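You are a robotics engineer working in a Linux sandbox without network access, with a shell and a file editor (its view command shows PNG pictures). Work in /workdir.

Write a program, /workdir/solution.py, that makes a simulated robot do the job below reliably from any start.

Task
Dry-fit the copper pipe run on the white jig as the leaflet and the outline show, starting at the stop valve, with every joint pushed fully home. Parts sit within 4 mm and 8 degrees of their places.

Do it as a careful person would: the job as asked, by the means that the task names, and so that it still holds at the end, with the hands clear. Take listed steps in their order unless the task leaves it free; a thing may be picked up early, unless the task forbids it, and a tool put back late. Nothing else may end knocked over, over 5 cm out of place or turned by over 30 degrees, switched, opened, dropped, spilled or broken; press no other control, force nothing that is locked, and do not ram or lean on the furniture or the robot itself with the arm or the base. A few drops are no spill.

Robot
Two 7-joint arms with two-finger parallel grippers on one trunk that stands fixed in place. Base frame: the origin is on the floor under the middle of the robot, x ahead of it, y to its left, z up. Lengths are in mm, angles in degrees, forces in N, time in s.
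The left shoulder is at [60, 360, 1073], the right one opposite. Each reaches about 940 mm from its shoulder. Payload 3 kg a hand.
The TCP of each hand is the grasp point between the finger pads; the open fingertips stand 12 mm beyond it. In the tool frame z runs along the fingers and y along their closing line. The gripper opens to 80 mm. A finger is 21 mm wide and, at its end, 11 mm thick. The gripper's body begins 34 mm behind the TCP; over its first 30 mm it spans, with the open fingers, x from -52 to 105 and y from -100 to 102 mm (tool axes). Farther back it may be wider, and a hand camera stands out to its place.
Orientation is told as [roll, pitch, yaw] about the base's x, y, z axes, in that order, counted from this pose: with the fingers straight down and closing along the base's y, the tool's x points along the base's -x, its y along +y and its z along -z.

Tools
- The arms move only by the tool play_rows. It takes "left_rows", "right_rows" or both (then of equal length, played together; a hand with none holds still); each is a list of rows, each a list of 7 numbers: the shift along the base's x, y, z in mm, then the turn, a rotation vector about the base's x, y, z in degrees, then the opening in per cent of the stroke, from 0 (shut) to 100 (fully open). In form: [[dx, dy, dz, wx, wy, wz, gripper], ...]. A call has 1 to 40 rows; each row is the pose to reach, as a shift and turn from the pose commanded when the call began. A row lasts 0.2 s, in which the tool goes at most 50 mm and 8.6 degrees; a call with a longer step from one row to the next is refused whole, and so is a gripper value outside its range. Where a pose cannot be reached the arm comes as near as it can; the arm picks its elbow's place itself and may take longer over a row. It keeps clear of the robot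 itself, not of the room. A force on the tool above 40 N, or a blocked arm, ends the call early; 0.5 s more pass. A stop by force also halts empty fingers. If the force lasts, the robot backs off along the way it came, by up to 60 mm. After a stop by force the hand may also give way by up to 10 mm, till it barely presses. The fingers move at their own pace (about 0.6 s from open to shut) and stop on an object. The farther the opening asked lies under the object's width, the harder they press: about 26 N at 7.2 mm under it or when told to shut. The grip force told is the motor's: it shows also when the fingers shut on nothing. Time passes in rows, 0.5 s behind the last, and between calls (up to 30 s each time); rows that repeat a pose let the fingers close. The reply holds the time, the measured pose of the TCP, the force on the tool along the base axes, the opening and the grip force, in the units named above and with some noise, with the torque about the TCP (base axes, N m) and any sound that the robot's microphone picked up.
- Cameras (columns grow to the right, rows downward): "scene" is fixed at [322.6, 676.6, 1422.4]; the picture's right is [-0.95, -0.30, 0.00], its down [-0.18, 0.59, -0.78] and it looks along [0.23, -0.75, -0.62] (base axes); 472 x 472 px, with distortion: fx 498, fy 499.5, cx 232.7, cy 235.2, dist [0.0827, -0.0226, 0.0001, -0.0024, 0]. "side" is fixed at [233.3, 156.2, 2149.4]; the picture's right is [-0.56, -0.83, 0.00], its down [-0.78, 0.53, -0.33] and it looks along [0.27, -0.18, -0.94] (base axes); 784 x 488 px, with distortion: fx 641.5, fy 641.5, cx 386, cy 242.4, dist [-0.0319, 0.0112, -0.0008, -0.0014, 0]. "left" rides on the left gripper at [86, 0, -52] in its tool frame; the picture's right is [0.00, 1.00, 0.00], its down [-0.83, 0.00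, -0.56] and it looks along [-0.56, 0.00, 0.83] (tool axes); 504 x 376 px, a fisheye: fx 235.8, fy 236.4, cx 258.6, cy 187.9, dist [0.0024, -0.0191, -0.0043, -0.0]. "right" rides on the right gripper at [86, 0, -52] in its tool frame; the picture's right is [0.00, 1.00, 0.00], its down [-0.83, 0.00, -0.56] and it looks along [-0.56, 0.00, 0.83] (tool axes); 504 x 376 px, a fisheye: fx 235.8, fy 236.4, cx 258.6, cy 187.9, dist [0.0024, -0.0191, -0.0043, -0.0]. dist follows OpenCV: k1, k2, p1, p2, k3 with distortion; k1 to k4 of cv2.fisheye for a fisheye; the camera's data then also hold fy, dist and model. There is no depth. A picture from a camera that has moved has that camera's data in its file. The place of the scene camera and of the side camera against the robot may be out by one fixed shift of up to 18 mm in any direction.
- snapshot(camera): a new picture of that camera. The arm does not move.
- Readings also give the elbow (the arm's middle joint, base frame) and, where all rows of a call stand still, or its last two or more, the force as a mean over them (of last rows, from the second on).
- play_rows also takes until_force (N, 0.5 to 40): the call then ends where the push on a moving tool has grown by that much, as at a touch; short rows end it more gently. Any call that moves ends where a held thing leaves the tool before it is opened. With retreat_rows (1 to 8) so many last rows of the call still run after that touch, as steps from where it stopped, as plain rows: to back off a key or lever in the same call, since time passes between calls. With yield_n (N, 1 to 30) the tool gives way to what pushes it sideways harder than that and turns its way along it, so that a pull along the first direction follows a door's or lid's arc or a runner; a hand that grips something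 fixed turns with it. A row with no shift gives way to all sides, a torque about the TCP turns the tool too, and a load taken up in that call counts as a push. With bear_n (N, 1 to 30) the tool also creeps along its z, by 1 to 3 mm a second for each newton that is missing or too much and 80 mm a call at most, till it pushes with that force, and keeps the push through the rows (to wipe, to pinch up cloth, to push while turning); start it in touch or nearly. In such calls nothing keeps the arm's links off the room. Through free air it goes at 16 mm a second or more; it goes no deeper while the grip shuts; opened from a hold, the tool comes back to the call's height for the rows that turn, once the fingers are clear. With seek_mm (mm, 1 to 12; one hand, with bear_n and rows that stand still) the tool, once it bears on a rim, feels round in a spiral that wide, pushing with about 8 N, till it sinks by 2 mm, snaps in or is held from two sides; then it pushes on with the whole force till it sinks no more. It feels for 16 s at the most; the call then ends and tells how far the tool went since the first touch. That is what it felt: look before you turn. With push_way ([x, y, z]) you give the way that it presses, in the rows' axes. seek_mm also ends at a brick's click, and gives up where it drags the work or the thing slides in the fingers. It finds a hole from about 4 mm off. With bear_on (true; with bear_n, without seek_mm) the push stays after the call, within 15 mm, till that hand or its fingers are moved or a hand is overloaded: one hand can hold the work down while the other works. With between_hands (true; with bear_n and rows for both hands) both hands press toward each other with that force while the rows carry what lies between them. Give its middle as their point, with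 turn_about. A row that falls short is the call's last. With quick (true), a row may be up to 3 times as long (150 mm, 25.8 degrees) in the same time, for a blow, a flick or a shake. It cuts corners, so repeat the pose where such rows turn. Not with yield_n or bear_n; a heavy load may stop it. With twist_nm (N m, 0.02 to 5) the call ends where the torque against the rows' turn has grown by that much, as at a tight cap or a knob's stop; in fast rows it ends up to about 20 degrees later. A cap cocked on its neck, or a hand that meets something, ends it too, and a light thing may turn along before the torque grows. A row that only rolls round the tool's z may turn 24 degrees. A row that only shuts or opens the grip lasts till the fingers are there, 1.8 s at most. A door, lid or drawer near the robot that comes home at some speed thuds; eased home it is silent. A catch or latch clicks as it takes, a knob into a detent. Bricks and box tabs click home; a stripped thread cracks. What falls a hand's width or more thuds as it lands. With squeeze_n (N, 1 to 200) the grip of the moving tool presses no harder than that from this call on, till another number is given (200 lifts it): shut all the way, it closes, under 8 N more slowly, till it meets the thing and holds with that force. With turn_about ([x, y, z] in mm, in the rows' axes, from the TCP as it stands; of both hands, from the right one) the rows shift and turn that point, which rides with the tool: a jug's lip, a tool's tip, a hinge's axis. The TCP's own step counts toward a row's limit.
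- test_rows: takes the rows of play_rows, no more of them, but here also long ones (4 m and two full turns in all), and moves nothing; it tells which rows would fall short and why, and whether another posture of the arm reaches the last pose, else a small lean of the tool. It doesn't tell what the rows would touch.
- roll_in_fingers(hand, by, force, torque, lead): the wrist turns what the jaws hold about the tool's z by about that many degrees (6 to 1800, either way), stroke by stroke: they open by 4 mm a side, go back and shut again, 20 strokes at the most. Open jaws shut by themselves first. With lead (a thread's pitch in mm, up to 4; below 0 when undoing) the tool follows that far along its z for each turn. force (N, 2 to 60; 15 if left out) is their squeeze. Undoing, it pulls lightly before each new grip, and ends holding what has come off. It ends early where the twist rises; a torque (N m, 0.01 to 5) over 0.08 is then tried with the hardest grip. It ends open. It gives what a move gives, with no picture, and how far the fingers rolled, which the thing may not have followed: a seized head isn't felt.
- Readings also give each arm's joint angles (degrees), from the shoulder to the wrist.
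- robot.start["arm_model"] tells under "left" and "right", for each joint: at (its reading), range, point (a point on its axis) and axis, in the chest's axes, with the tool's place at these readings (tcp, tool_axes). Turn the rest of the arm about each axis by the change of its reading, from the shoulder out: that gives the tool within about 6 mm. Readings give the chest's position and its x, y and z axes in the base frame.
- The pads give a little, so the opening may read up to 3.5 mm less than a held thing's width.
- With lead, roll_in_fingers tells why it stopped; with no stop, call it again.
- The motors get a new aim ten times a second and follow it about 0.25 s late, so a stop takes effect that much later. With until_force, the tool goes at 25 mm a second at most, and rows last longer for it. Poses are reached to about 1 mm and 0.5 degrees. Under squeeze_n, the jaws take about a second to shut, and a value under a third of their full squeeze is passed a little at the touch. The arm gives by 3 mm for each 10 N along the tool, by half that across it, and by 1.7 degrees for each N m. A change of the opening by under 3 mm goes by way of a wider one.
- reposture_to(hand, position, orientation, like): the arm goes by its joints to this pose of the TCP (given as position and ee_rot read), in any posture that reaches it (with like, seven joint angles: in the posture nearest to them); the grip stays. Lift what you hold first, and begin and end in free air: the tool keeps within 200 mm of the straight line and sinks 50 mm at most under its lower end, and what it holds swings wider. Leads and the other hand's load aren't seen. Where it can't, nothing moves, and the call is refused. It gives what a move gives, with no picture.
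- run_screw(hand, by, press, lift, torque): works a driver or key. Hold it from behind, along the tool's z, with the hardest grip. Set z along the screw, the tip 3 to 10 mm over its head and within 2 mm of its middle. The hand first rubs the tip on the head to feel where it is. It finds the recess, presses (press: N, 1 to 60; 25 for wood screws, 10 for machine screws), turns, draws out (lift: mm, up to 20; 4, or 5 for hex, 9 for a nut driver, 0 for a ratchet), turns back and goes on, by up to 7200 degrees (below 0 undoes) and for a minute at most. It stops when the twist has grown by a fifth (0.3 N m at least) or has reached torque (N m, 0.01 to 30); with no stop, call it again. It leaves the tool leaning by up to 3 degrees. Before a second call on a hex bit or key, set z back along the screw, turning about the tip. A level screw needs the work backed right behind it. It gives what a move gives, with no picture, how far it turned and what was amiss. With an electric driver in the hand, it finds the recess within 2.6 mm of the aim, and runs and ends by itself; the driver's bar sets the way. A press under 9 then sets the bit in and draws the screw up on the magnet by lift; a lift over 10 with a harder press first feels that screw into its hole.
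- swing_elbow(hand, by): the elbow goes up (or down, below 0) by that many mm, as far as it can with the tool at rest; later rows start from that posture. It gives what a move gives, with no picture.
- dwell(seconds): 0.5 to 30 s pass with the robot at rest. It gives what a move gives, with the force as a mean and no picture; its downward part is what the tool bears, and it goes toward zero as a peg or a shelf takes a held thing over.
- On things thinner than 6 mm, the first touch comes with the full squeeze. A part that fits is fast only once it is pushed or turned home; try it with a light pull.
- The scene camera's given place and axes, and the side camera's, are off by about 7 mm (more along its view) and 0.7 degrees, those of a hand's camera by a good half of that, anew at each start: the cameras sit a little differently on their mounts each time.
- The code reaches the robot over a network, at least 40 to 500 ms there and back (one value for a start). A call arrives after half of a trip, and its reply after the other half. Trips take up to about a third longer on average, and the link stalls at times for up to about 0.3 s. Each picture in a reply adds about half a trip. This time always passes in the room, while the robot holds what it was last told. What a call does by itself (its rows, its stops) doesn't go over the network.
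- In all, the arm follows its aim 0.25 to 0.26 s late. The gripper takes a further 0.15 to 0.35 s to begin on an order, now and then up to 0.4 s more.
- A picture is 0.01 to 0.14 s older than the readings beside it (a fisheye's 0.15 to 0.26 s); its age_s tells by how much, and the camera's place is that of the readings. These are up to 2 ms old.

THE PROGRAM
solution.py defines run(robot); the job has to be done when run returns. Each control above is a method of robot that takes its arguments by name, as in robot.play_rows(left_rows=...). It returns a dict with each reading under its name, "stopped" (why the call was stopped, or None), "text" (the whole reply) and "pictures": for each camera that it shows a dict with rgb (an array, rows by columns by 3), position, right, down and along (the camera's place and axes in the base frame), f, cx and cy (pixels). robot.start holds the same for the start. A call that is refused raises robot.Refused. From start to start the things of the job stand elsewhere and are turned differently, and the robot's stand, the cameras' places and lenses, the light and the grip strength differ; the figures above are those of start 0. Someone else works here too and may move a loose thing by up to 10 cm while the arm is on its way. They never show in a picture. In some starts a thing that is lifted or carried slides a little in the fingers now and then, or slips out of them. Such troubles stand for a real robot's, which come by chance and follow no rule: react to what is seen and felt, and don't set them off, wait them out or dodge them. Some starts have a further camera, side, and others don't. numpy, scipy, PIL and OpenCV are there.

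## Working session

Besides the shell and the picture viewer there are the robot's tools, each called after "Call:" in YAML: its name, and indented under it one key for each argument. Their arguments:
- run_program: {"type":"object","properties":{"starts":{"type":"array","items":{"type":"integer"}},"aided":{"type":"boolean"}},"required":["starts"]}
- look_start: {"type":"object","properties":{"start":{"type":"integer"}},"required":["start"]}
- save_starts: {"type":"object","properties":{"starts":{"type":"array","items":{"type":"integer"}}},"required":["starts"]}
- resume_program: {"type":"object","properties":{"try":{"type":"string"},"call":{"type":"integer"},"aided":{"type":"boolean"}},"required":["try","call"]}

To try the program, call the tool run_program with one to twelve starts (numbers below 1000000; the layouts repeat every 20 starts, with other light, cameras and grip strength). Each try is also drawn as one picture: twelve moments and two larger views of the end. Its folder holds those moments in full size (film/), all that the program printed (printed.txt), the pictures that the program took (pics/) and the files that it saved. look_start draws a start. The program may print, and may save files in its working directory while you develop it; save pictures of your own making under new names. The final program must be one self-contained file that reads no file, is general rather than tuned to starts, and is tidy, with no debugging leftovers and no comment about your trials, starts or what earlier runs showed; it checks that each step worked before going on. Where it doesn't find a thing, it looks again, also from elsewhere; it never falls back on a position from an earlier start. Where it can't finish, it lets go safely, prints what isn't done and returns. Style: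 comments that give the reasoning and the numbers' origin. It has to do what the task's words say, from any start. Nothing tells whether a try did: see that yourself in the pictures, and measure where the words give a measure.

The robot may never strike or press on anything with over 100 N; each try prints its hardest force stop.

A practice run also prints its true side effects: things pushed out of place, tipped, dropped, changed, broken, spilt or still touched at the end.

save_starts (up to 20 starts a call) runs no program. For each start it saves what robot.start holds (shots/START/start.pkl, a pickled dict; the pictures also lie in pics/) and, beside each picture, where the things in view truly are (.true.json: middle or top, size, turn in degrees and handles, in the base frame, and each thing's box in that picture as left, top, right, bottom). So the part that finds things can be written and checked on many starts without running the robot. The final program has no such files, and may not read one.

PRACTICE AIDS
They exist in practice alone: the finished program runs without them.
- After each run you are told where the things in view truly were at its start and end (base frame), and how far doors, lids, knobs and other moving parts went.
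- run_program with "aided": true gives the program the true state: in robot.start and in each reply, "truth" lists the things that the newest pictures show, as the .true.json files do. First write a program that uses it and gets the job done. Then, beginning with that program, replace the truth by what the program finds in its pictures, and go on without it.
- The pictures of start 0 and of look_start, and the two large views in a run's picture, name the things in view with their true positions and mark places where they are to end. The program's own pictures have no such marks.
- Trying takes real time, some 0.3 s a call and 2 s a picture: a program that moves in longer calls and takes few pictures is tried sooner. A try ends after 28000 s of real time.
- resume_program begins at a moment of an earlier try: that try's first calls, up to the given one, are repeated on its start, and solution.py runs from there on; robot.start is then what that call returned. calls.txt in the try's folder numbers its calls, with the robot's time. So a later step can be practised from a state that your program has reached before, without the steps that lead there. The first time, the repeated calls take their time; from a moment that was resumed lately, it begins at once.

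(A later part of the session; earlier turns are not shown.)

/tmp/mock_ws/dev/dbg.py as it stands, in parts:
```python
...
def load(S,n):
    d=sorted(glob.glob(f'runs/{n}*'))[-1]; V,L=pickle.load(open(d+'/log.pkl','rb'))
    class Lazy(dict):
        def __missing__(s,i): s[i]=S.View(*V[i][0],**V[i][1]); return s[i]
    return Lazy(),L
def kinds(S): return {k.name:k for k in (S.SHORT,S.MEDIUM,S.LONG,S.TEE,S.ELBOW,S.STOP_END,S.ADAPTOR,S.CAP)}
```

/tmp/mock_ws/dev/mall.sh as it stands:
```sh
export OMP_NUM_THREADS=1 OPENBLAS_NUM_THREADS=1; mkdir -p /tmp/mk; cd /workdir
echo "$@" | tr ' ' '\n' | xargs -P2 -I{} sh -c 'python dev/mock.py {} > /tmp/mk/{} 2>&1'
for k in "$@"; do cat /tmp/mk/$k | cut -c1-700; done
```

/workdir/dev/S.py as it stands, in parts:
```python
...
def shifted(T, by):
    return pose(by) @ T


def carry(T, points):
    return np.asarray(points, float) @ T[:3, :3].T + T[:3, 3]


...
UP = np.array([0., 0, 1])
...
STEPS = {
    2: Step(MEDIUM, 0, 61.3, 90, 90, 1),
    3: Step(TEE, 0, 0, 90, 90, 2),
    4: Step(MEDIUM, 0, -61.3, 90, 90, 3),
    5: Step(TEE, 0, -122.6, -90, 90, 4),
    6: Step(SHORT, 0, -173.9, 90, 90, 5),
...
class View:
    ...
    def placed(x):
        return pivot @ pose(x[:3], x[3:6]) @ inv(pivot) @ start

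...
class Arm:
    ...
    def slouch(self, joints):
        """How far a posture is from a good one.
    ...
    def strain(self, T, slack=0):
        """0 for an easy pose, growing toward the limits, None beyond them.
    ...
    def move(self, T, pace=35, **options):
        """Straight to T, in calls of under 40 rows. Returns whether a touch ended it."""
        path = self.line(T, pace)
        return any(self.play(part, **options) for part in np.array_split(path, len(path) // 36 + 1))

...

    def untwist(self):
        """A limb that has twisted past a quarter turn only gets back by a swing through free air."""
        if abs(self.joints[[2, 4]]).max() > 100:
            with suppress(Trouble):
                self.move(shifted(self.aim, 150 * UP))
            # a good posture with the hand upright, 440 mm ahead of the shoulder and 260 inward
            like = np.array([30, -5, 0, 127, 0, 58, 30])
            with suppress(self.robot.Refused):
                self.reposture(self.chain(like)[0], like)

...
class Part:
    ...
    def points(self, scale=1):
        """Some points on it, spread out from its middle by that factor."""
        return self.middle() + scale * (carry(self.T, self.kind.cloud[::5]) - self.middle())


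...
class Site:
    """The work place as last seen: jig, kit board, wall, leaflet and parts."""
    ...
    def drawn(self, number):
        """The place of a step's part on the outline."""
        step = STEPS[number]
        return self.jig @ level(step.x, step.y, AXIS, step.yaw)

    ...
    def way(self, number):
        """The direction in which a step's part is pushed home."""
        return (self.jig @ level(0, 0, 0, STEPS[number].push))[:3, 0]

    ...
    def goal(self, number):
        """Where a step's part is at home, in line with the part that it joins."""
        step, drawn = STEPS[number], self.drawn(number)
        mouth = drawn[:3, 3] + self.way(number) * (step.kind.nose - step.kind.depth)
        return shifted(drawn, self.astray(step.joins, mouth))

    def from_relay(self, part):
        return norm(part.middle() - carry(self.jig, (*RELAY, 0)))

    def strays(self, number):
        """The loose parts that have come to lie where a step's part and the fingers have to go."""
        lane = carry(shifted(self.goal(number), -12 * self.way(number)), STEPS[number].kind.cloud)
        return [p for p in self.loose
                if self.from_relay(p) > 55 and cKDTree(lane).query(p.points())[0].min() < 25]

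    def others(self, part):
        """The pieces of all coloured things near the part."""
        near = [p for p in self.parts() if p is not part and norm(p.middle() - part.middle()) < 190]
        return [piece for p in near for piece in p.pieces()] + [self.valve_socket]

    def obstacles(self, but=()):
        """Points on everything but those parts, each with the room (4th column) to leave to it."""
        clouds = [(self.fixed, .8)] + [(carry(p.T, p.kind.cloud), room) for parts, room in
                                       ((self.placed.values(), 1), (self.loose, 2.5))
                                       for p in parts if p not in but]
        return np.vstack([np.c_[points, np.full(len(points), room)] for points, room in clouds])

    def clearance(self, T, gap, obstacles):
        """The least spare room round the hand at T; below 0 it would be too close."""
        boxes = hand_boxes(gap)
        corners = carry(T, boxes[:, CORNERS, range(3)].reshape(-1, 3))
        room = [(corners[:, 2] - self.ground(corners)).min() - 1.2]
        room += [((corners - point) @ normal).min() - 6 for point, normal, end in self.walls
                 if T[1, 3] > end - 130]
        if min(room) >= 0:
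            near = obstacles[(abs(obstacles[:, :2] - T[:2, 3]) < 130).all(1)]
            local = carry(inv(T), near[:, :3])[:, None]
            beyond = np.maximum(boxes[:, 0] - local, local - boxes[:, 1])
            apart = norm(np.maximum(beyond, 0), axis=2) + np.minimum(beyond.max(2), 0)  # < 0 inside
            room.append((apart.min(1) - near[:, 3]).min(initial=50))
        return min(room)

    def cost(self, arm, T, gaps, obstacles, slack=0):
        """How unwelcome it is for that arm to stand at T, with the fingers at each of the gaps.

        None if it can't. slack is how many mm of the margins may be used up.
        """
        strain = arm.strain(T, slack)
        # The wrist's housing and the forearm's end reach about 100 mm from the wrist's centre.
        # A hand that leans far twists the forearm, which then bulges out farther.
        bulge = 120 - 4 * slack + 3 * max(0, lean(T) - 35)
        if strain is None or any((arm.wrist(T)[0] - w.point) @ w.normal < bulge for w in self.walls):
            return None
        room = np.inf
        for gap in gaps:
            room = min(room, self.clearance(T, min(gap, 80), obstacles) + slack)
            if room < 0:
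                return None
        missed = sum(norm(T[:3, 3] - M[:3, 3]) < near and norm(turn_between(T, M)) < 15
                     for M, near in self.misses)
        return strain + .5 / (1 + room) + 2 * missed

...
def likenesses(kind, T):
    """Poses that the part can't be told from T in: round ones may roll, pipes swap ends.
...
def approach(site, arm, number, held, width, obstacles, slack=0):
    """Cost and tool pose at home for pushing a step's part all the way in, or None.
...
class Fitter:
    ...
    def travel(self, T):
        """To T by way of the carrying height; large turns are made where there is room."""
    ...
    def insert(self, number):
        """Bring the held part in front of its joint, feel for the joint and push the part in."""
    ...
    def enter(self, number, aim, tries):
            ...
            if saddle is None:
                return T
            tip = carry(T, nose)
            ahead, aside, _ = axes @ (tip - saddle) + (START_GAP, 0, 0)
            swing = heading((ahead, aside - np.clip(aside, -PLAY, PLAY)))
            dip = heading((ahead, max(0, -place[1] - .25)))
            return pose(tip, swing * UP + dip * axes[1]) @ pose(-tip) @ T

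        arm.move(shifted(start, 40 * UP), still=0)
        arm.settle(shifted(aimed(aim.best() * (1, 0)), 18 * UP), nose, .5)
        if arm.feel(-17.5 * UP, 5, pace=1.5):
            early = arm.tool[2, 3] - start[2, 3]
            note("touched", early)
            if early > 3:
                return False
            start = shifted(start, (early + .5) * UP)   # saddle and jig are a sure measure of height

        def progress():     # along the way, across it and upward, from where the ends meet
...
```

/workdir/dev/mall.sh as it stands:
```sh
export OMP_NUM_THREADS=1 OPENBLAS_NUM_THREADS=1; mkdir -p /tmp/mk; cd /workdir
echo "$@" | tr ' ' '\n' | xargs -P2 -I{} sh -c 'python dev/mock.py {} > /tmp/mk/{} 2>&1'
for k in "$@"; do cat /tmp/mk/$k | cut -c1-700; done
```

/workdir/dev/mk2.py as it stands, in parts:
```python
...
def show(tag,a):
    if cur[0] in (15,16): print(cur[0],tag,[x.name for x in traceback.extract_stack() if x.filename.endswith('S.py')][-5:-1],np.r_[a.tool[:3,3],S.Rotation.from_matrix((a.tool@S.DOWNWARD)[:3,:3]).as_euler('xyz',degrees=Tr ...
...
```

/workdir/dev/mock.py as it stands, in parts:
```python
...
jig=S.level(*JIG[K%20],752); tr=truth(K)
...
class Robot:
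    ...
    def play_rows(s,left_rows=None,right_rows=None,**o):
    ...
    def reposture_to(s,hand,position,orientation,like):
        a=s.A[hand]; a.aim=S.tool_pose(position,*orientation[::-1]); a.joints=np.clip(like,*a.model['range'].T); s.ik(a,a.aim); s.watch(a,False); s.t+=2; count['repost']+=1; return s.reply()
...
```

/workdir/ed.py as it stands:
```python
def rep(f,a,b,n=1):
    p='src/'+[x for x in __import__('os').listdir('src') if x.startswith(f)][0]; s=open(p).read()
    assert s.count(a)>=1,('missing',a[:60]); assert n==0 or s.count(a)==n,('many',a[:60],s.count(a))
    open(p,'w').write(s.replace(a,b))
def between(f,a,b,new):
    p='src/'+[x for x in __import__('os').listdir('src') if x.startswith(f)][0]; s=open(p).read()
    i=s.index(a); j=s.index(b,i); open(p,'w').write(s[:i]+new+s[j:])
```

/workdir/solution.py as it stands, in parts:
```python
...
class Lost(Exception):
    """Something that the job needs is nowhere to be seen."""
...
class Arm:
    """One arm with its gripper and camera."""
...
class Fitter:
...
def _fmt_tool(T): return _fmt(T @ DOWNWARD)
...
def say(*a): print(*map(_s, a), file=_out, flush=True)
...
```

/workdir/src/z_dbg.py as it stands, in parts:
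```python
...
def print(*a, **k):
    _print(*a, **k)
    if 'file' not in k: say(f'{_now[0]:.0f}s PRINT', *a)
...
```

View /workdir/runs/042_start153/film.png

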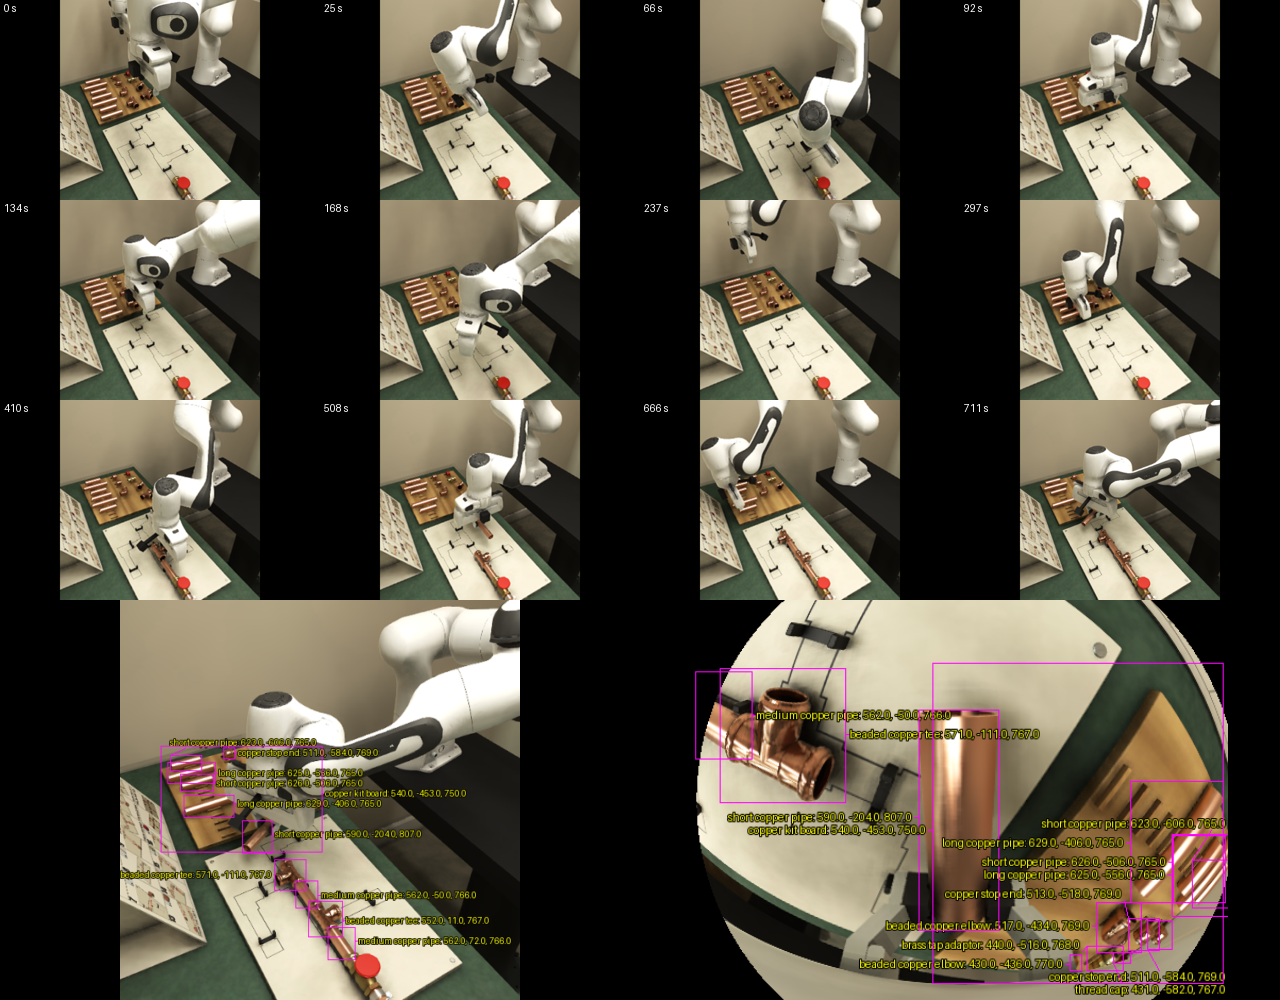

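```bash
cd /workdir && ls shots | xargs; sed -n 1,40p dev/mock.py | cut -c1-170; cat > /tmp/t.py <<'E'
import sys;sys.path.insert(0,'dev')
import S,pickle; from dbg import *
V,L=load(S,'042_start153')
for i in (87,88,92,93):
    e=L[i]; print(i,e['who'],show(S,e['pivot']@S.DOWNWARD),show(S,e['T']))
print(len(L))
E
python /tmp/t.py; grep -n "survey_table\|survey_jig" runs/042_start153/trace.txt | cut -c1-300
```

```text
0 1 10 11 12 13 14 15 16 17 18 19 2 3 4 5 6 7 8 9
"""kinematic mock: python dev/mock.py K [seed]"""
import sys;sys.path.insert(0,'dev')
import S,pickle,time,traceback; import numpy as np
from numpy.linalg import norm,inv
from t1 import truth
K=int(sys.argv[1]); rng=np.random.default_rng(int(sys.argv[2]) if len(sys.argv)>2 else 0); VERB=len(sys.argv)>3
JIG={0:(662,161),1:(662,61),2:(612,111),3:(562,11),4:(512,111),5:(562,161),6:(612,161),7:(512,111),8:(712,61),9:(612,161),10:(512,61),11:(512,111),12:(612,161),13:(562,11
jig=S.level(*JIG[K%20],752); tr=truth(K)
KINDS={'short':S.SHORT,'medium':S.MEDIUM,'long':S.LONG,'tee':S.TEE,'elbow':S.ELBOW,'end':S.STOP_END,'adaptor':S.ADAPTOR,'cap':S.CAP}
pipes=[t for t in tr if t['name'].endswith('copper pipe')]; byaw=pipes[0]['yaw']+90
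board=S.level(*np.mean([t['centre'] for t in pipes],0)[:2],754,byaw)@S.pose((-87,0,0)); size=np.array([305.,340])
leaf=[t for t in tr if 'leaflet' in t['name']]
lf=S.level(*leaf[0]['centre'][:2],740,leaf[0]['yaw']+90)@S.pose((-96.5,0,0)) if leaf else jig@S.level(rng.uniform(165,180),-170,-12,rng.uniform(-4,4))
leaflet=S.Wall(lf[:3,3],lf[:3,:3]@S.unit(np.array([-1,0,.36])),lf[1,3]-(210 if leaf else 300)); wall=S.Wall(S.carry(jig,(0,-696,-12)),np.array([0,1.,0]))
world=S.Site(jig); world.boards.append((board,-size/2,size/2)); world.walls=[wall]
for t in tr:
    k=next((KINDS[w] for w in t['name'].split() if w in KINDS),None)
    if k and 'board' not in t['name'] and 'leaflet' not in t['name']:
        yaw=t['yaw']+90 if k.is_pipe else t['yaw']-90 if k.is_round else t['yaw']
        T=S.level(*t['centre'],yaw)@S.pose(-k.middle*(1,1,0)); world.loose.append(S.Part(k,world.lay(k,T[:2,3],yaw)))
        if not k.is_round and t['tilt']>3: world.loose[-1].T=S.shifted(world.loose[-1].T,(0,0,-6))@S.pose(turn=np.array([1,-1,0])*t['tilt']*.707)
world.add_rails()
worst={}; cur=['']
def mark(name,v):
    if v<worst.get(name,(1e9,))[0]: worst[name]=(round(float(v)),cur[0],[f.name for f in traceback.extract_stack() if f.filename.endswith('S.py')][-5:-1])
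def pts(a,joints):
    m=a.model; T=a.chest; out=[]
    for p,ax,t in zip(m['point'],S.unit(m['axis']),joints-m['at']):
        out.append((S.carry(T,p),T[:3,:3]@ax)); T=T@S.pose(p,ax*t)@S.pose(-p)
    return out
def wc(a,joints):
    (p,u),(q,v)=pts(a,joints)[4:6]; return p+u*((q-p)@u)
def caps(a):
    T,_,(el,_)=a.chain(a.joints); w=wc(a,a.joints)
    return np.vstack([np.linspace(el,w,5),S.carry(T,[(0,0,-70),(0,0,-150),(0,0,-230)])])
class Robot:
    class Refused(Exception): pass
    def __init__(s):
        s.start=pickle.load(open(f'shots/{K%20}/start.pkl','rb')); s.t=0; s.A={k:S.Arm(s,k) for k in ('left','right')}
        for k,a in s.A.items(): a.tool=a.chain(a.joints)[0]; a.aim=a.tool; a.wall=wall
87 pick [631.15, -356.22, 764.6, 180.0, -0.01, 178.23] [631.14, -356.23, 764.58, 0.0, 0.02, -1.71]
88 check_hold [562.7, -250.4, 816.0, 0.0, 9.9, -89.7] [563.55, -220.16, 810.71, -0.05, -0.9, -90.02]
92 check_hold [562.7, -250.4, 816.0, 0.0, 9.9, -89.7] [563.54, -220.18, 810.98, -0.06, -0.42, -90.07]
2:191s survey_jig [7] [562.4 10.9 751.7 0.0 0.0 0.0] [2.7 1.4 1.3 -0.3 0.5 -0.3] [1.01, 1.0, 0.89] [-3.7 0.4 -2.1 -0.4 0.3 -0.6] [1.02, 1.0, 0.85]
4:245s survey_table [9] [0.0 -696.5 -12.0] [-0.01, 1.0, 0.0] -inf [201.4 0.0 -12.0] [-0.94, 0.06, 0.34] -497.97 [-20.0 -466.0 2.0 0.0 0.0 -2.0] [153 168]Traceback (most recent call last):
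  File "/tmp/t.py", line 5, in <module>
    e=L[i]; print(i,e['who'],show(S,e['pivot']@S.DOWNWARD),show(S,e['T']))
      ~^^^
IndexError: list index out of range
```

```bash
cd /workdir && cat mk.sh; cat > dev/x5.py <<'E'
_ds = Fitter.do_step
def _ds2(self, number, again):
    if number > 6: raise Lost('enough')
    _ds(self, number, again)
Fitter.do_step = _ds2
_pl = Arm.play
def _pl2(self, path, still=2, **o):
    try: return _pl(self, path, still, **o)
    except Trouble:
        say('   FAILED rows', len(path), _fmt_tool(path[0]), _fmt_tool(path[-1]), _last[0][:600]); raise
Arm.play = _pl2
E
./mk.sh calls=1,elbow=1 dev/x5.py; tail -3 solution.py
```

```text
#!/bin/bash
# mk.sh [debug dict | final]
cd /workdir; cat src/[a-y]_*.py > dev/S.py
if [ "$1" = final ]; then grep -v '^ *note(' dev/S.py | python -c "import sys;print(sys.stdin.read().rstrip())" > solution.py; else (cat dev/S.py; echo; echo "DEBUG = dict(${1:-})"; cat src/z_dbg.py ${2:-}) > solution.py; fi
python -c "import solution"
    except Trouble:
        say('   FAILED rows', len(path), _fmt_tool(path[0]), _fmt_tool(path[-1]), _last[0][:600]); raise
Arm.play = _pl2
```

Call:
run_program:
  starts: [153]
  aided: true

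```text
start 153: the program ran to its end; ended at 734 s after 383 calls; force stops 0; side effects: none; picture: runs/043_start153/film.png
truly, at the start (base frame, mm): medium copper pipe middle [628.0, -456.0, 765.0], turned -92.0 degrees; beaded copper tee middle [520.0, -335.0, 769.0], turned -92.0 degrees; medium copper pipe middle [632.0, -306.0, 765.0], turned -92.0 degrees; beaded copper tee middle [428.0, -351.0, 769.0], turned 24.0 degrees; short copper pipe middle [623.0, -606.0, 765.0], turned -92.0 degrees; beaded copper elbow middle [517.0, -434.0, 769.0], turned -92.0 degrees; long copper pipe middle [625.0, -556.0, 765.0], turned -92.0 degrees; copper stop end middle [513.0, -518.0, 769.0], turned -92.0 degrees; short copper pipe middle [631.0, -356.0, 765.0], turned -92.0 degrees; beaded copper elbow middle [429.0, -434.0, 770.0], turned 91.0 degrees; long copper pipe middle [629.0, -406.0, 765.0], turned -92.0 degrees; copper stop end middle [512.0, -584.0, 769.0], turned -92.0 degrees; short copper pipe middle [626.0, -506.0, 765.0], turned -92.0 degrees; brass tap adaptor middle [439.0, -516.0, 768.0], turned -92.0 degrees; thread cap middle [431.0, -582.0, 767.0], turned -92.0 degrees; copper kit board middle [540.0, -453.0, 750.0], turned -92.0 degrees
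truly, at the end (base frame, mm): medium copper pipe middle [562.0, -50.0, 766.0], turned 0.0 degrees; beaded copper tee middle [553.0, 11.0, 767.0], turned 90.0 degrees; medium copper pipe middle [562.0, 72.0, 766.0], turned 0.0 degrees; beaded copper tee middle [571.0, -111.0, 767.0], turned -90.0 degrees; short copper pipe middle [623.0, -606.0, 765.0], turned -92.0 degrees; beaded copper elbow middle [517.0, -434.0, 769.0], turned -92.0 degrees; long copper pipe middle [625.0, -556.0, 765.0], turned -92.0 degrees; copper stop end middle [513.0, -518.0, 769.0], turned -92.0 degrees; short copper pipe middle [562.0, -162.0, 766.0], turned 180.0 degrees; beaded copper elbow middle [430.0, -436.0, 770.0], turned 89.0 degrees; long copper pipe middle [629.0, -406.0, 765.0], turned -92.0 degrees; copper stop end middle [511.0, -584.0, 769.0], turned -92.0 degrees; short copper pipe middle [626.0, -506.0, 765.0], turned -92.0 degrees; brass tap adaptor middle [440.0, -516.0, 768.0], turned -92.0 degrees; thread cap middle [431.0, -582.0, 767.0], turned -92.0 degrees
Stopped: enough.
Not done: step 7 (elbow), 8 (long pipe), 9 (stop end), 10 (short pipe), 11 (elbow), 12 (long pipe), 13 (stop end), 14 (short pipe), 15 (adaptor), 16 (thread cap)
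```

```bash
cd /workdir && cat > solution.py <<'E'
def run(robot):
    s = robot.start
    print([(k, s[k]) for k in s if k.startswith('right_') or k == 'stopped'], s['text'][:400])
E
awk '/take \[/{n++} n==5' runs/043_start153/trace.txt | cut -c1-200 | head -14
```

```text
672s take [0] 20.70 [30.1 0.0 6.4 -0.0 10.0 0.0]
      . 673.60 r [661.0, -357.3, 791.0, 0.0, 10.2, -1.7] 20.70 [0.6, 0.8, -0.4]  [3, 38, -3, 106, 3, 46, 0] [319.0 -350.0 1270.0]
      . 674.80 r [661.0, -357.4, 813.1, 0.0, 10.2, -1.7] 20.70 [0.2, -0.6, -0.5]  [3, 35, -3, 107, 2, 48, 0] [309.0 -352.0 1286.0]
      . 676.50 r [601.6, -354.3, 813.1, 0.0, 10.2, -1.7] 20.70 [-0.5, -0.6, -0.3]  [3, 28, -3, 121, 2, 42, 0] [282.0 -351.0 1315.0]
      . 680.50 r [562.4, -251.1, 818.5, -0.2, 9.9, -89.7] 20.70 [0.8, -0.7, -0.6]  [19, 21, -7, 134, 29, 26, 77] [241.0 -306.0 1336.0]
      . 681.90 r [562.4, -251.1, 818.4, -0.2, 9.9, -89.7] 20.70 [0.8, 0.5, -0.6]  [19, 21, -7, 134, 29, 26, 77] [241.0 -306.0 1336.0]
   hold 1.00 1.63 [0.0 1.1 0.3 -0.0 -0.9 0.2] # 88 true [-0.0 -0.2 -0.1] 90
   fair 0.99
   tight [0.0 1.1 0.1 -0.0 -0.3 0.3]
      . 684.00 r [561.4, -215.6, 812.5, 0.1, 10.3, -89.7] 20.70 [-0.4, 0.4, -0.4]  [22, 23, -5, 133, 30, 24, 80] [246.0 -297.0 1332.0]
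      . 685.70 r [561.7, -215.4, 790.6, 0.1, 10.3, -89.7] 20.70 [-0.2, 0.2, -0.2]  [20, 26, -4, 132, 32, 22, 78] [259.0 -290.0 1325.0]
      . 689.10 r [561.7, -215.8, 772.9, 0.0, 10.3, -89.7] 20.70 [0.4, -0.3, -0.2]  [20, 29, -2, 131, 33, 20, 76] [274.0 -290.0 1312.0]
      . 690.60 r [561.9, -215.6, 772.6, 0.1, 10.3, -89.7] 20.70 [0.8, -0.3, -0.1]  [19, 29, -2, 131, 33, 20, 76] [274.0 -290.0 1312.0]
      . 693.90 r [561.3, -205.4, 772.5, 0.1, 10.3, -89.7] 20.70 [0.5, -0.4, -0.8]  [20, 29, -2, 130, 33, 20, 77] [271.0 -287.0 1307.0]
```

Call:
resume_program:
  try: "042_start153"
  call: 367

```text
start 153: the program ran to its end; ended at 686 s after 0 calls; force stops 0; side effects: cr pipe8 is still touched; picture: runs/044_start153/film.png
truly, at the start (base frame, mm): medium copper pipe middle [628.0, -456.0, 765.0], turned -92.0 degrees; beaded copper tee middle [520.0, -335.0, 769.0], turned -92.0 degrees; medium copper pipe middle [632.0, -306.0, 765.0], turned -92.0 degrees; beaded copper tee middle [428.0, -351.0, 769.0], turned 24.0 degrees; short copper pipe middle [623.0, -606.0, 765.0], turned -92.0 degrees; beaded copper elbow middle [517.0, -434.0, 769.0], turned -92.0 degrees; long copper pipe middle [625.0, -556.0, 765.0], turned -92.0 degrees; copper stop end middle [513.0, -518.0, 769.0], turned -92.0 degrees; short copper pipe middle [631.0, -356.0, 765.0], turned -92.0 degrees; beaded copper elbow middle [429.0, -434.0, 770.0], turned 91.0 degrees; long copper pipe middle [629.0, -406.0, 765.0], turned -92.0 degrees; copper stop end middle [512.0, -584.0, 769.0], turned -92.0 degrees; short copper pipe middle [626.0, -506.0, 765.0], turned -92.0 degrees; brass tap adaptor middle [439.0, -516.0, 768.0], turned -92.0 degrees;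 thread cap middle [431.0, -582.0, 767.0], turned -92.0 degrees; copper kit board middle [540.0, -453.0, 750.0], turned -92.0 degrees
truly, at the end (base frame, mm): medium copper pipe middle [561.0, -50.0, 766.0], turned -1.0 degrees; beaded copper tee middle [553.0, 11.0, 767.0], turned 90.0 degrees; medium copper pipe middle [562.0, 72.0, 766.0], turned 0.0 degrees; beaded copper tee middle [570.0, -117.0, 767.0], turned -90.0 degrees; short copper pipe middle [623.0, -606.0, 765.0], turned -92.0 degrees; beaded copper elbow middle [517.0, -434.0, 769.0], turned -92.0 degrees; long copper pipe middle [625.0, -556.0, 765.0], turned -92.0 degrees; copper stop end middle [513.0, -519.0, 769.0], turned -92.0 degrees; short copper pipe middle [592.0, -209.0, 812.0], turned 120.0 degrees; beaded copper elbow middle [430.0, -436.0, 770.0], turned 89.0 degrees; long copper pipe middle [630.0, -406.0, 765.0], turned -91.0 degrees; copper stop end middle [511.0, -584.0, 769.0], turned -92.0 degrees; short copper pipe middle [626.0, -506.0, 765.0], turned -92.0 degrees; brass tap adaptor middle [440.0, -516.0, 768.0], turned -92.0 degrees; thread cap middle [431.0, -582.0, 767.0], turned -92.0 degrees; copper kit board middle [540.0, -453.0, 750.0], turned -92.0 degrees
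[('stopped', None), ('right_position', [563.5, -224.1, 814.6]), ('right_ee_rot', [3.4, 4.9, -152.1]), ('right_force', [-0.3, 0.4, -0.1]), ('right_ft_torque', [-0.01, 0.03, 0.0]), ('right_width', 20.6), ('right_finger_force', 21.1), ('right_joint angles', [91.9, 68.2, -73.8, 129.1, 85.0, 58.9, 118.6]), ('right_elbow', [130.0, -53.2, 1169.1])] time: 685.8
left_position: [389.5, 560.2, 1031.9]
left_ee_rot: [-0.2, -0.1, 0.0]
left_force: [0.1, -0.4, 0.3]
left_ft_torque: [0.03, 0.0, 0.01]
left_width: 80.1
left_finger_force: 0.0
left_joint angles: [-29.7, -25.8, -1.7, 151.1, -0.6, 54.8, -30.8]
left_elbow: [3.9, 332.0, 1393.8]
right_position: [563.5, -224.1, 814.6]
right_ee_rot: [3.4, 4.9, -152.1]
right_force: [-0.3, 0.4, -0.1]
right_ft_torqu
```

```bash
cd /workdir && cat > solution.py <<'E'
def run(robot):
    s = robot.start
    def extra(r): return [l for l in r['text'].split('\n') if not l.startswith(('left_', 'chest', 'right_f', 'right_w'))]
    print(extra(s), s['arm_model']['right']['range'])
    rows = [[0, 0, 10 * k, 0, 0, 0, 0] for k in (1, 2, 3)]
    print(robot.test_rows(right_rows=rows)['text'][:500])
    print(extra(robot.play_rows(right_rows=rows)))
    try: print(extra(robot.reposture_to(hand='right', position=[563.5, -224, 900], orientation=[0, 0, -60], like=[19, 21, 0, 130, 0, 40, 60])))
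    except robot.Refused as e: print('refused', e)
E
```

```text
(no output)
```

Call:
resume_program:
  try: "042_start153"
  call: 367

```text
start 153: the program ran to its end; ended at 692 s after 3 calls; force stops 0; side effects: cr pipe8 is still touched; picture: runs/045_start153/film.png
truly, at the start (base frame, mm): medium copper pipe middle [628.0, -456.0, 765.0], turned -92.0 degrees; beaded copper tee middle [520.0, -335.0, 769.0], turned -92.0 degrees; medium copper pipe middle [632.0, -306.0, 765.0], turned -92.0 degrees; beaded copper tee middle [428.0, -351.0, 769.0], turned 24.0 degrees; short copper pipe middle [623.0, -606.0, 765.0], turned -92.0 degrees; beaded copper elbow middle [517.0, -434.0, 769.0], turned -92.0 degrees; long copper pipe middle [625.0, -556.0, 765.0], turned -92.0 degrees; copper stop end middle [513.0, -518.0, 769.0], turned -92.0 degrees; short copper pipe middle [631.0, -356.0, 765.0], turned -92.0 degrees; beaded copper elbow middle [429.0, -434.0, 770.0], turned 91.0 degrees; long copper pipe middle [629.0, -406.0, 765.0], turned -92.0 degrees; copper stop end middle [512.0, -584.0, 769.0], turned -92.0 degrees; short copper pipe middle [626.0, -506.0, 765.0], turned -92.0 degrees; brass tap adaptor middle [439.0, -516.0, 768.0], turned -92.0 degrees; thread cap middle [431.0, -582.0, 767.0], turned -92.0 degrees; copper kit board middle [540.0, -453.0, 750.0], turned -92.0 degrees
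truly, at the end (base frame, mm): medium copper pipe middle [561.0, -50.0, 766.0], turned -1.0 degrees; beaded copper tee middle [553.0, 11.0, 767.0], turned 90.0 degrees; medium copper pipe middle [562.0, 72.0, 766.0], turned 0.0 degrees; beaded copper tee middle [570.0, -117.0, 767.0], turned -90.0 degrees; short copper pipe middle [623.0, -606.0, 765.0], turned -92.0 degrees; beaded copper elbow middle [517.0, -434.0, 769.0], turned -92.0 degrees; long copper pipe middle [625.0, -556.0, 765.0], turned -92.0 degrees; copper stop end middle [513.0, -519.0, 769.0], turned -92.0 degrees; short copper pipe middle [548.0, -196.0, 895.0], turned -150.0 degrees; beaded copper elbow middle [430.0, -436.0, 770.0], turned 89.0 degrees; long copper pipe middle [630.0, -406.0, 765.0], turned -91.0 degrees; copper stop end middle [511.0, -584.0, 769.0], turned -92.0 degrees; short copper pipe middle [626.0, -506.0, 765.0], turned -92.0 degrees; brass tap adaptor middle [440.0, -516.0, 768.0], turned -92.0 degrees; thread cap middle [431.0, -582.0, 767.0], turned -92.0 degrees; copper kit board middle [540.0, -453.0, 750.0], turned -92.0 degrees
['time: 685.8', 'right_position: [563.5, -224.1, 814.6]', 'right_ee_rot: [3.4, 4.9, -152.1]', 'right_joint angles: [91.9, 68.2, -73.8, 129.1, 85.0, 58.9, 118.6]', 'right_elbow: [130.0, -53.2, 1169.1]', 'right hand out of reach, approached as far as the arm can: row 10 (row 10: joint 7 at its end (1 is at the shoulder); short by 3.0 mm and 6.0 degrees)', "right joints allow a turn about the tool's z of: [0.0, -330.0]"] [[-164.0, 164.0], [-99.0, 99.0], [-164.0, 164.0], [6.0, 174.0], [-164.0, 164.0], [-33.0, 179.0], [-209.0, 119.0]]
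right hand would fall short: row 3 (row 3: joint 7 at its end (1 is at the shoulder); short by 7.0 mm and 0.0 degrees; another posture of the arm reaches the last pose)
['time: 687.8', 'right_position: [563.7, -223.0, 839.0]', 'right_ee_rot: [3.4, 4.8, -152.1]', 'right_joint angles: [95.6, 77.1, -80.9, 129.5, 88.3, 69.6, 119.1]', 'right_elbow: [109.2, -42.3, 1131.0]', 'right hand out of reach, approached as far as the arm can: row 3 (row 3: joint 7 at its end (1 is at the shoulder); short by 6.0 mm and 0.0 degrees)', "right joints allow a turn about the tool's z of: [0.0, -330.0]"]
['time: 691.8', 'right_position: [563.5, -223.8, 900.2]', 'right_ee_rot: [0.1, -0.1, -60.1]', 'right_joint angles: [25.8, 10.8, -10.5, 133.1, 3.2, 36.1, 73.1]', 'right_elbow: [188.3, -313.3, 1366.0]']
```

```bash
cd /workdir && cat > /tmp/t.py <<'E'
import sys;sys.path.insert(0,'dev')
import S,pickle; from dbg import *
from numpy.linalg import inv
V,L=load(S,'042_start153'); jig=[e for e in L if e['who']=='cal'][-1]['r'][0]
site=S.Site(jig); K=kinds(S)
for n in (2,3,4,5): site.placed[n]=S.Part(S.STEPS[n].kind,site.drawn(n))
site.placed[5].T=L[72]['T']
class R: start=pickle.load(open('shots/13/start.pkl','rb'))
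arm=S.Arm(R,'right'); e=L[-1]; grasp=inv(e['T'])@e['pivot']; print(show(S,grasp@S.DOWNWARD))
ob=site.obstacles(); way=site.way(6)
for Sx in S.likenesses(S.SHORT,site.goal(6)):
    home=Sx@grasp
    print(show(S,home@S.DOWNWARD),[round(site.clearance(S.shifted(home,-way*b),g,ob),1) for b,g in ((0,22),(0,29),(24.2,22),(9.85,22))],arm.strain(home,1.5))
print(S.approach(site,arm,6,grasp,22,ob,1.5))
E
python /tmp/t.py
```

```text
[30.26, -0.81, 4.8, 0.07, 10.32, 0.38]
[563.53, -132.15, 771.02, 0.07, 10.32, 90.39] [np.float64(-5.2), np.float64(-2.4), np.float64(0.2), np.float64(-5.2)] 0.0
[564.11, -132.15, 770.88, 7.18, 10.2, 91.66] [np.float64(-5.2), np.float64(-2.9), np.float64(0.2), np.float64(-5.1)] 0.0
[562.94, -132.15, 771.08, -7.05, 10.29, 89.12] [np.float64(-5.2), np.float64(-2.1), np.float64(0.4), np.float64(-5.2)] 0.0
[564.47, -132.15, 770.76, 11.75, 10.03, 92.46] [np.float64(-0.2), np.float64(-0.9), np.float64(-0.2), np.float64(-0.2)] 0.0
[562.56, -132.15, 771.08, -11.62, 10.19, 88.3] [np.float64(-5.3), np.float64(-0.5), np.float64(0.2), np.float64(-5.2)] 0.37601947022616455
[564.82, -132.15, 770.61, 16.31, 9.81, 93.25] [np.float64(-1.8), np.float64(-2.8), np.float64(-1.8), np.float64(-1.8)] 0.0
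[562.17, -132.15, 771.06, -16.19, 10.02, 87.5] [np.float64(-1.4), np.float64(-2.3), np.float64(-1.4), np.float64(-1.4)] 1.135159872894145
[561.91, -192.67, 771.02, 0.07, 10.32, -89.61] [np.float64(0.2), np.float64(0.2), np.float64(4.4), np.float64(4.4)] 0.9161050331173375
[561.33, -192.67, 770.88, 7.18, 10.2, -88.34] [np.float64(0.3), np.float64(0.4), np.float64(1.6), np.float64(1.6)] 2.2467511678046623
[562.5, -192.67, 771.08, -7.05, 10.29, -90.88] [np.float64(0.1), np.float64(0.1), np.float64(1.8), np.float64(1.8)] 0.7230815611857868
[560.97, -192.67, 770.76, 11.75, 10.03, -87.54] [np.float64(-0.2), np.float64(-0.9), np.float64(-0.2), np.float64(-0.2)] 3.1147756253135865
[562.89, -192.67, 771.08, -11.62, 10.19, -91.7] [np.float64(0.2), np.float64(-0.5), np.float64(0.2), np.float64(0.2)] 0.7278752417845098
[560.62, -192.67, 770.61, 16.31, 9.81, -86.75] [np.float64(-1.8), np.float64(-2.8), np.float64(-1.8), np.float64(-1.8)] 3.9924990705066583
[563.27, -192.67, 771.06, -16.19, 10.02, -92.5] [np.float64(-1.4), np.float64(-2.3), np.float64(-1.4), np.float64(-1.4)] 0.7337082922148085
(np.float64(1.8474317452853608), array([[ 4.22786246e-02, -9.79673181e-01, -1.96094304e-01,
         5.64468929e+02],
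       [-9.83796502e-01, -6.59388620e-03, -1.79167415e-01,
        -1.32148115e+02],
       [ 1.74232488e-01,  2.00491842e-01, -9.64077830e-01,
         7.70758827e+02],
       [ 0.00000000e+00,  0.00000000e+00,  0.00000000e+00,
         1.00000000e+00]]))
```

```bash
cd /workdir && export PYTHONPATH=$PYTHONPATH:/workdir && python - <<'E'
from ed import *
rep('f_site','''    def clearance(self, T, gap, obstacles):
        """The least spare room round the hand at T; below 0 it would be too close."""''','''    def clearance(self, T, gap, obstacles, slack=0):
        """The least spare room round the hand at T, with that slack; below 0 it would be too close."""''')
rep('f_site','''        if min(room) >= 0:
''','''        if min(room) + slack >= 0:
''')
rep('f_site','''        return min(room)

''','''        return min(room) + slack

''')
rep('f_site','self.clearance(T, min(gap, 80), obstacles) + slack)','self.clearance(T, min(gap, 80), obstacles, slack))')
rep('h_job','''        arm.move(shifted(start, 40 * UP), still=0)
''','''        self.travel(shifted(start, 40 * UP))
''')
between('e_arm','''    def untwist(self):''','''            # a good posture with the hand upright''','''    def untwist(self):
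        """A limb that is twisted far, or at a joint's end, only gets back by a swing through free air."""
        if self.slouch(self.joints) > 5:
            top = self.aim[2, 3] + 150
            for _ in range(5):      # each call ends at the first row that falls short
                with suppress(Trouble):
                    self.move(shifted(self.aim, (top - self.aim[2, 3]) * UP), pace=25)
''')
E
./mk.sh; grep -n "clearance(" dev/S.py dev/mock.py | cut -c1-140; python /tmp/t.py | tail -5; bash dev/mall.sh 0 1 2 3 8 10 13 19 2>&1 | grep -v "^2:" | cut -c1-250
```

```text
dev/S.py:1154:    def clearance(self, T, gap, obstacles, slack=0):
dev/S.py:1182:            room = min(room, self.clearance(T, min(gap, 80), obstacles, slack))
dev/mock.py:59:            mark('room',f.site.clearance(T,a.width,ob)); f.site.walls=w
        -1.92671525e+02],
       [ 1.79129794e-01,  1.15126600e-03, -9.83824777e-01,
         7.71017256e+02],
       [ 0.00000000e+00,  0.00000000e+00,  0.00000000e+00,
         1.00000000e+00]]))
== 0 (662, 161)
The run is fitted and checked.
2r 3l 4r 5r 6r 7r 8r 9r 10r 11r> 11l 12r> 12l 13r> 13l 14r> 14r 15r 16r> 16r | sim 3219s cpu 106 {'repost': 186, 'look': 122} {'viewpoint': 10, 'plan': 45, 'press': 11}
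{'elbow-wall': 35, 'wrist-wall': 16, 'wrist-table': 62, 'twist': 47, 'limit': 11, 'hand-wall': 10, 'hands': 367, 'hand-leaflet': 9, 'room': 6, 'load': 12}
== 1 (662, 61)
The run is fitted and checked.
2r 3r 4r 5r 6r 7r 8r 9r 10r 11r> 11r 12r 13r> 13l 14r> 14r 15r 16r> 16r | sim 2974s cpu 92 {'repost': 143, 'look': 119} {'viewpoint': 10, 'plan': 36, 'press': 12}
{'elbow-wall': 79, 'wrist-wall': 17, 'wrist-table': 66, 'twist': 49, 'limit': 12, 'hand-wall': 15, 'hands': 394, 'hand-leaflet': 8, 'room': 8, 'load': 18}
== 2 (612, 111)
The run is fitted and checked.
2r 3r 4r 5r 6r 7r 8r 9r 10r 11r> 11r 12r> 12l 13r> 13l 14r> 14r 15r 16r> 16r | sim 2986s cpu 105 {'repost': 134, 'look': 122} {'viewpoint': 11, 'plan': 48, 'press': 10}
{'elbow-wall': 57, 'wrist-wall': 13, 'wrist-table': 73, 'twist': 55, 'limit': 11, 'hand-wall': 7, 'hands': 346, 'hand-leaflet': 9, 'room': 8, 'load': 12}
== 3 (562, 11)
The run is fitted and checked.
2r 3r 4r 5r 6r 7r 8r 9r 10r 11r> 11r 12r 13r> 13r 14r> 14l 15r 16r> 16l | sim 2961s cpu 93 {'repost': 157, 'look': 119} {'viewpoint': 12, 'plan': 38, 'press': 10}
{'elbow-wall': 77, 'wrist-wall': 19, 'wrist-table': 84, 'twist': 14, 'limit': 13, 'hand-wall': 11, 'hand-leaflet': 7, 'hands': 288, 'room': 8, 'load': 19}
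  !! twist (14, '', ['survey_table', 'travel', 'sweep', 'right_elbow'])
== 8 (712, 61)
The run is fitted and checked.
2r 3r 4r 5r 6r 7r 8r 9r 10r 11r 12r> 12l 13r> 13l 14r 15r 16r> 16r | sim 3034s cpu 95 {'repost': 160, 'look': 116} {'viewpoint': 8, 'plan': 38, 'press': 12}
{'elbow-wall': 59, 'wrist-wall': 29, 'wrist-table': 43, 'twist': 27, 'limit': 14, 'hand-wall': 6, 'hand-leaflet': 6, 'hands': 417, 'room': 6, 'load': 6}
== 10 (512, 61)
The run is fitted and checked.
2r 3l 4r 5r 6r 7r 8r 9r 10r 11r 12r 13r> 13r 14r> 14l 15r 16r> 16l | sim 2978s cpu 93 {'repost': 158, 'look': 116} {'viewpoint': 12, 'plan': 36, 'press': 9}
{'elbow-wall': 54, 'wrist-wall': 16, 'wrist-table': 92, 'twist': 43, 'limit': 9, 'hand-wall': 6, 'hands': 288, 'hand-leaflet': 7, 'room': 8, 'load': 7}
== 13 (562, 11)
The run is fitted and checked.
2r 3r 4r 5r 6r 7r 8r 9r 10r 11r> 11r 12r 13r> 13r 14r> 14l 15r 16r> 16l | sim 2899s cpu 89 {'repost': 138, 'look': 119} {'viewpoint': 11, 'plan': 35, 'press': 9}
{'elbow-wall': 82, 'wrist-wall': 18, 'wrist-table': 84, 'twist': 14, 'limit': 11, 'hand-wall': 20, 'hands': 288, 'hand-leaflet': 7, 'room': 8, 'load': 17}
  !! twist (14, 2, ['measure', 'look_at', 'travel', 'sweep'])
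== 19 (712, 161)
The run is fitted and checked.
2r> 2l 3r 4r 5r 6r 7r 8r 9r 10r> 10l 11r> 11l 12r> 12l 13r> 13l 14r> 14r 15r 16r> 16r | sim 3412s cpu 122 {'repost': 194, 'look': 128} {'viewpoint': 9, 'plan': 57, 'press': 12}
{'elbow-wall': 44, 'wrist-wall': 21, 'wrist-table': 43, 'twist': 29, 'limit': 11, 'hand-wall': 8, 'hand-leaflet': 11, 'hands': 368, 'room': 6, 'load': 15}
```

```bash
cd /workdir && export PYTHONPATH=$PYTHONPATH:/workdir && python - <<'E'
from ed import *
between('f_site','''    def strays(self, number):''','''    def others(self, part):''','''    def strays(self, number):
        """The loose parts that have come to lie on the jig where a step's part has to go."""
        lane = carry(shifted(self.goal(number), -12 * self.way(number)), STEPS[number].kind.cloud)
        return [p for p in self.loose if self.from_relay(p) > 55 and p.T[2, 3] > self.jig[2, 3] + 5
                and cKDTree(lane).query(p.points())[0].min() < 25]

''')
E
./mk.sh; rm -rf src_bak8; cp -r src src_bak8; timeout 570 bash dev/mall.sh 4 5 6 7 9 11 12 16 2>&1 | grep -v "^2:\|^2[rl]\|^{" | cut -c1-200
```

```text
== 4 (512, 111)
The run is fitted and checked.
== 5 (562, 161)
The run is fitted and checked.
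== 6 (612, 161)
The run is fitted and checked.
  !! elbow-wall (28, '', ['persist', 'survey_jig', 'use', 'sweep'])
== 7 (512, 111)
The run is fitted and checked.
== 9 (612, 161)
The run is fitted and checked.
== 11 (512, 111)
The run is fitted and checked.
  !! elbow-wall (-5, '', ['persist', 'survey_jig', 'use', 'sweep'])
  !! wrist-wall (5, 16, ['fit_part', 'pick', 'travel', 'sweep'])
== 12 (612, 161)
The run is fitted and checked.
== 16 (712, 111)
The run is fitted and checked.
  !! load (4, 2, ['enter', 'settle', 'move', '<genexpr>'])
```

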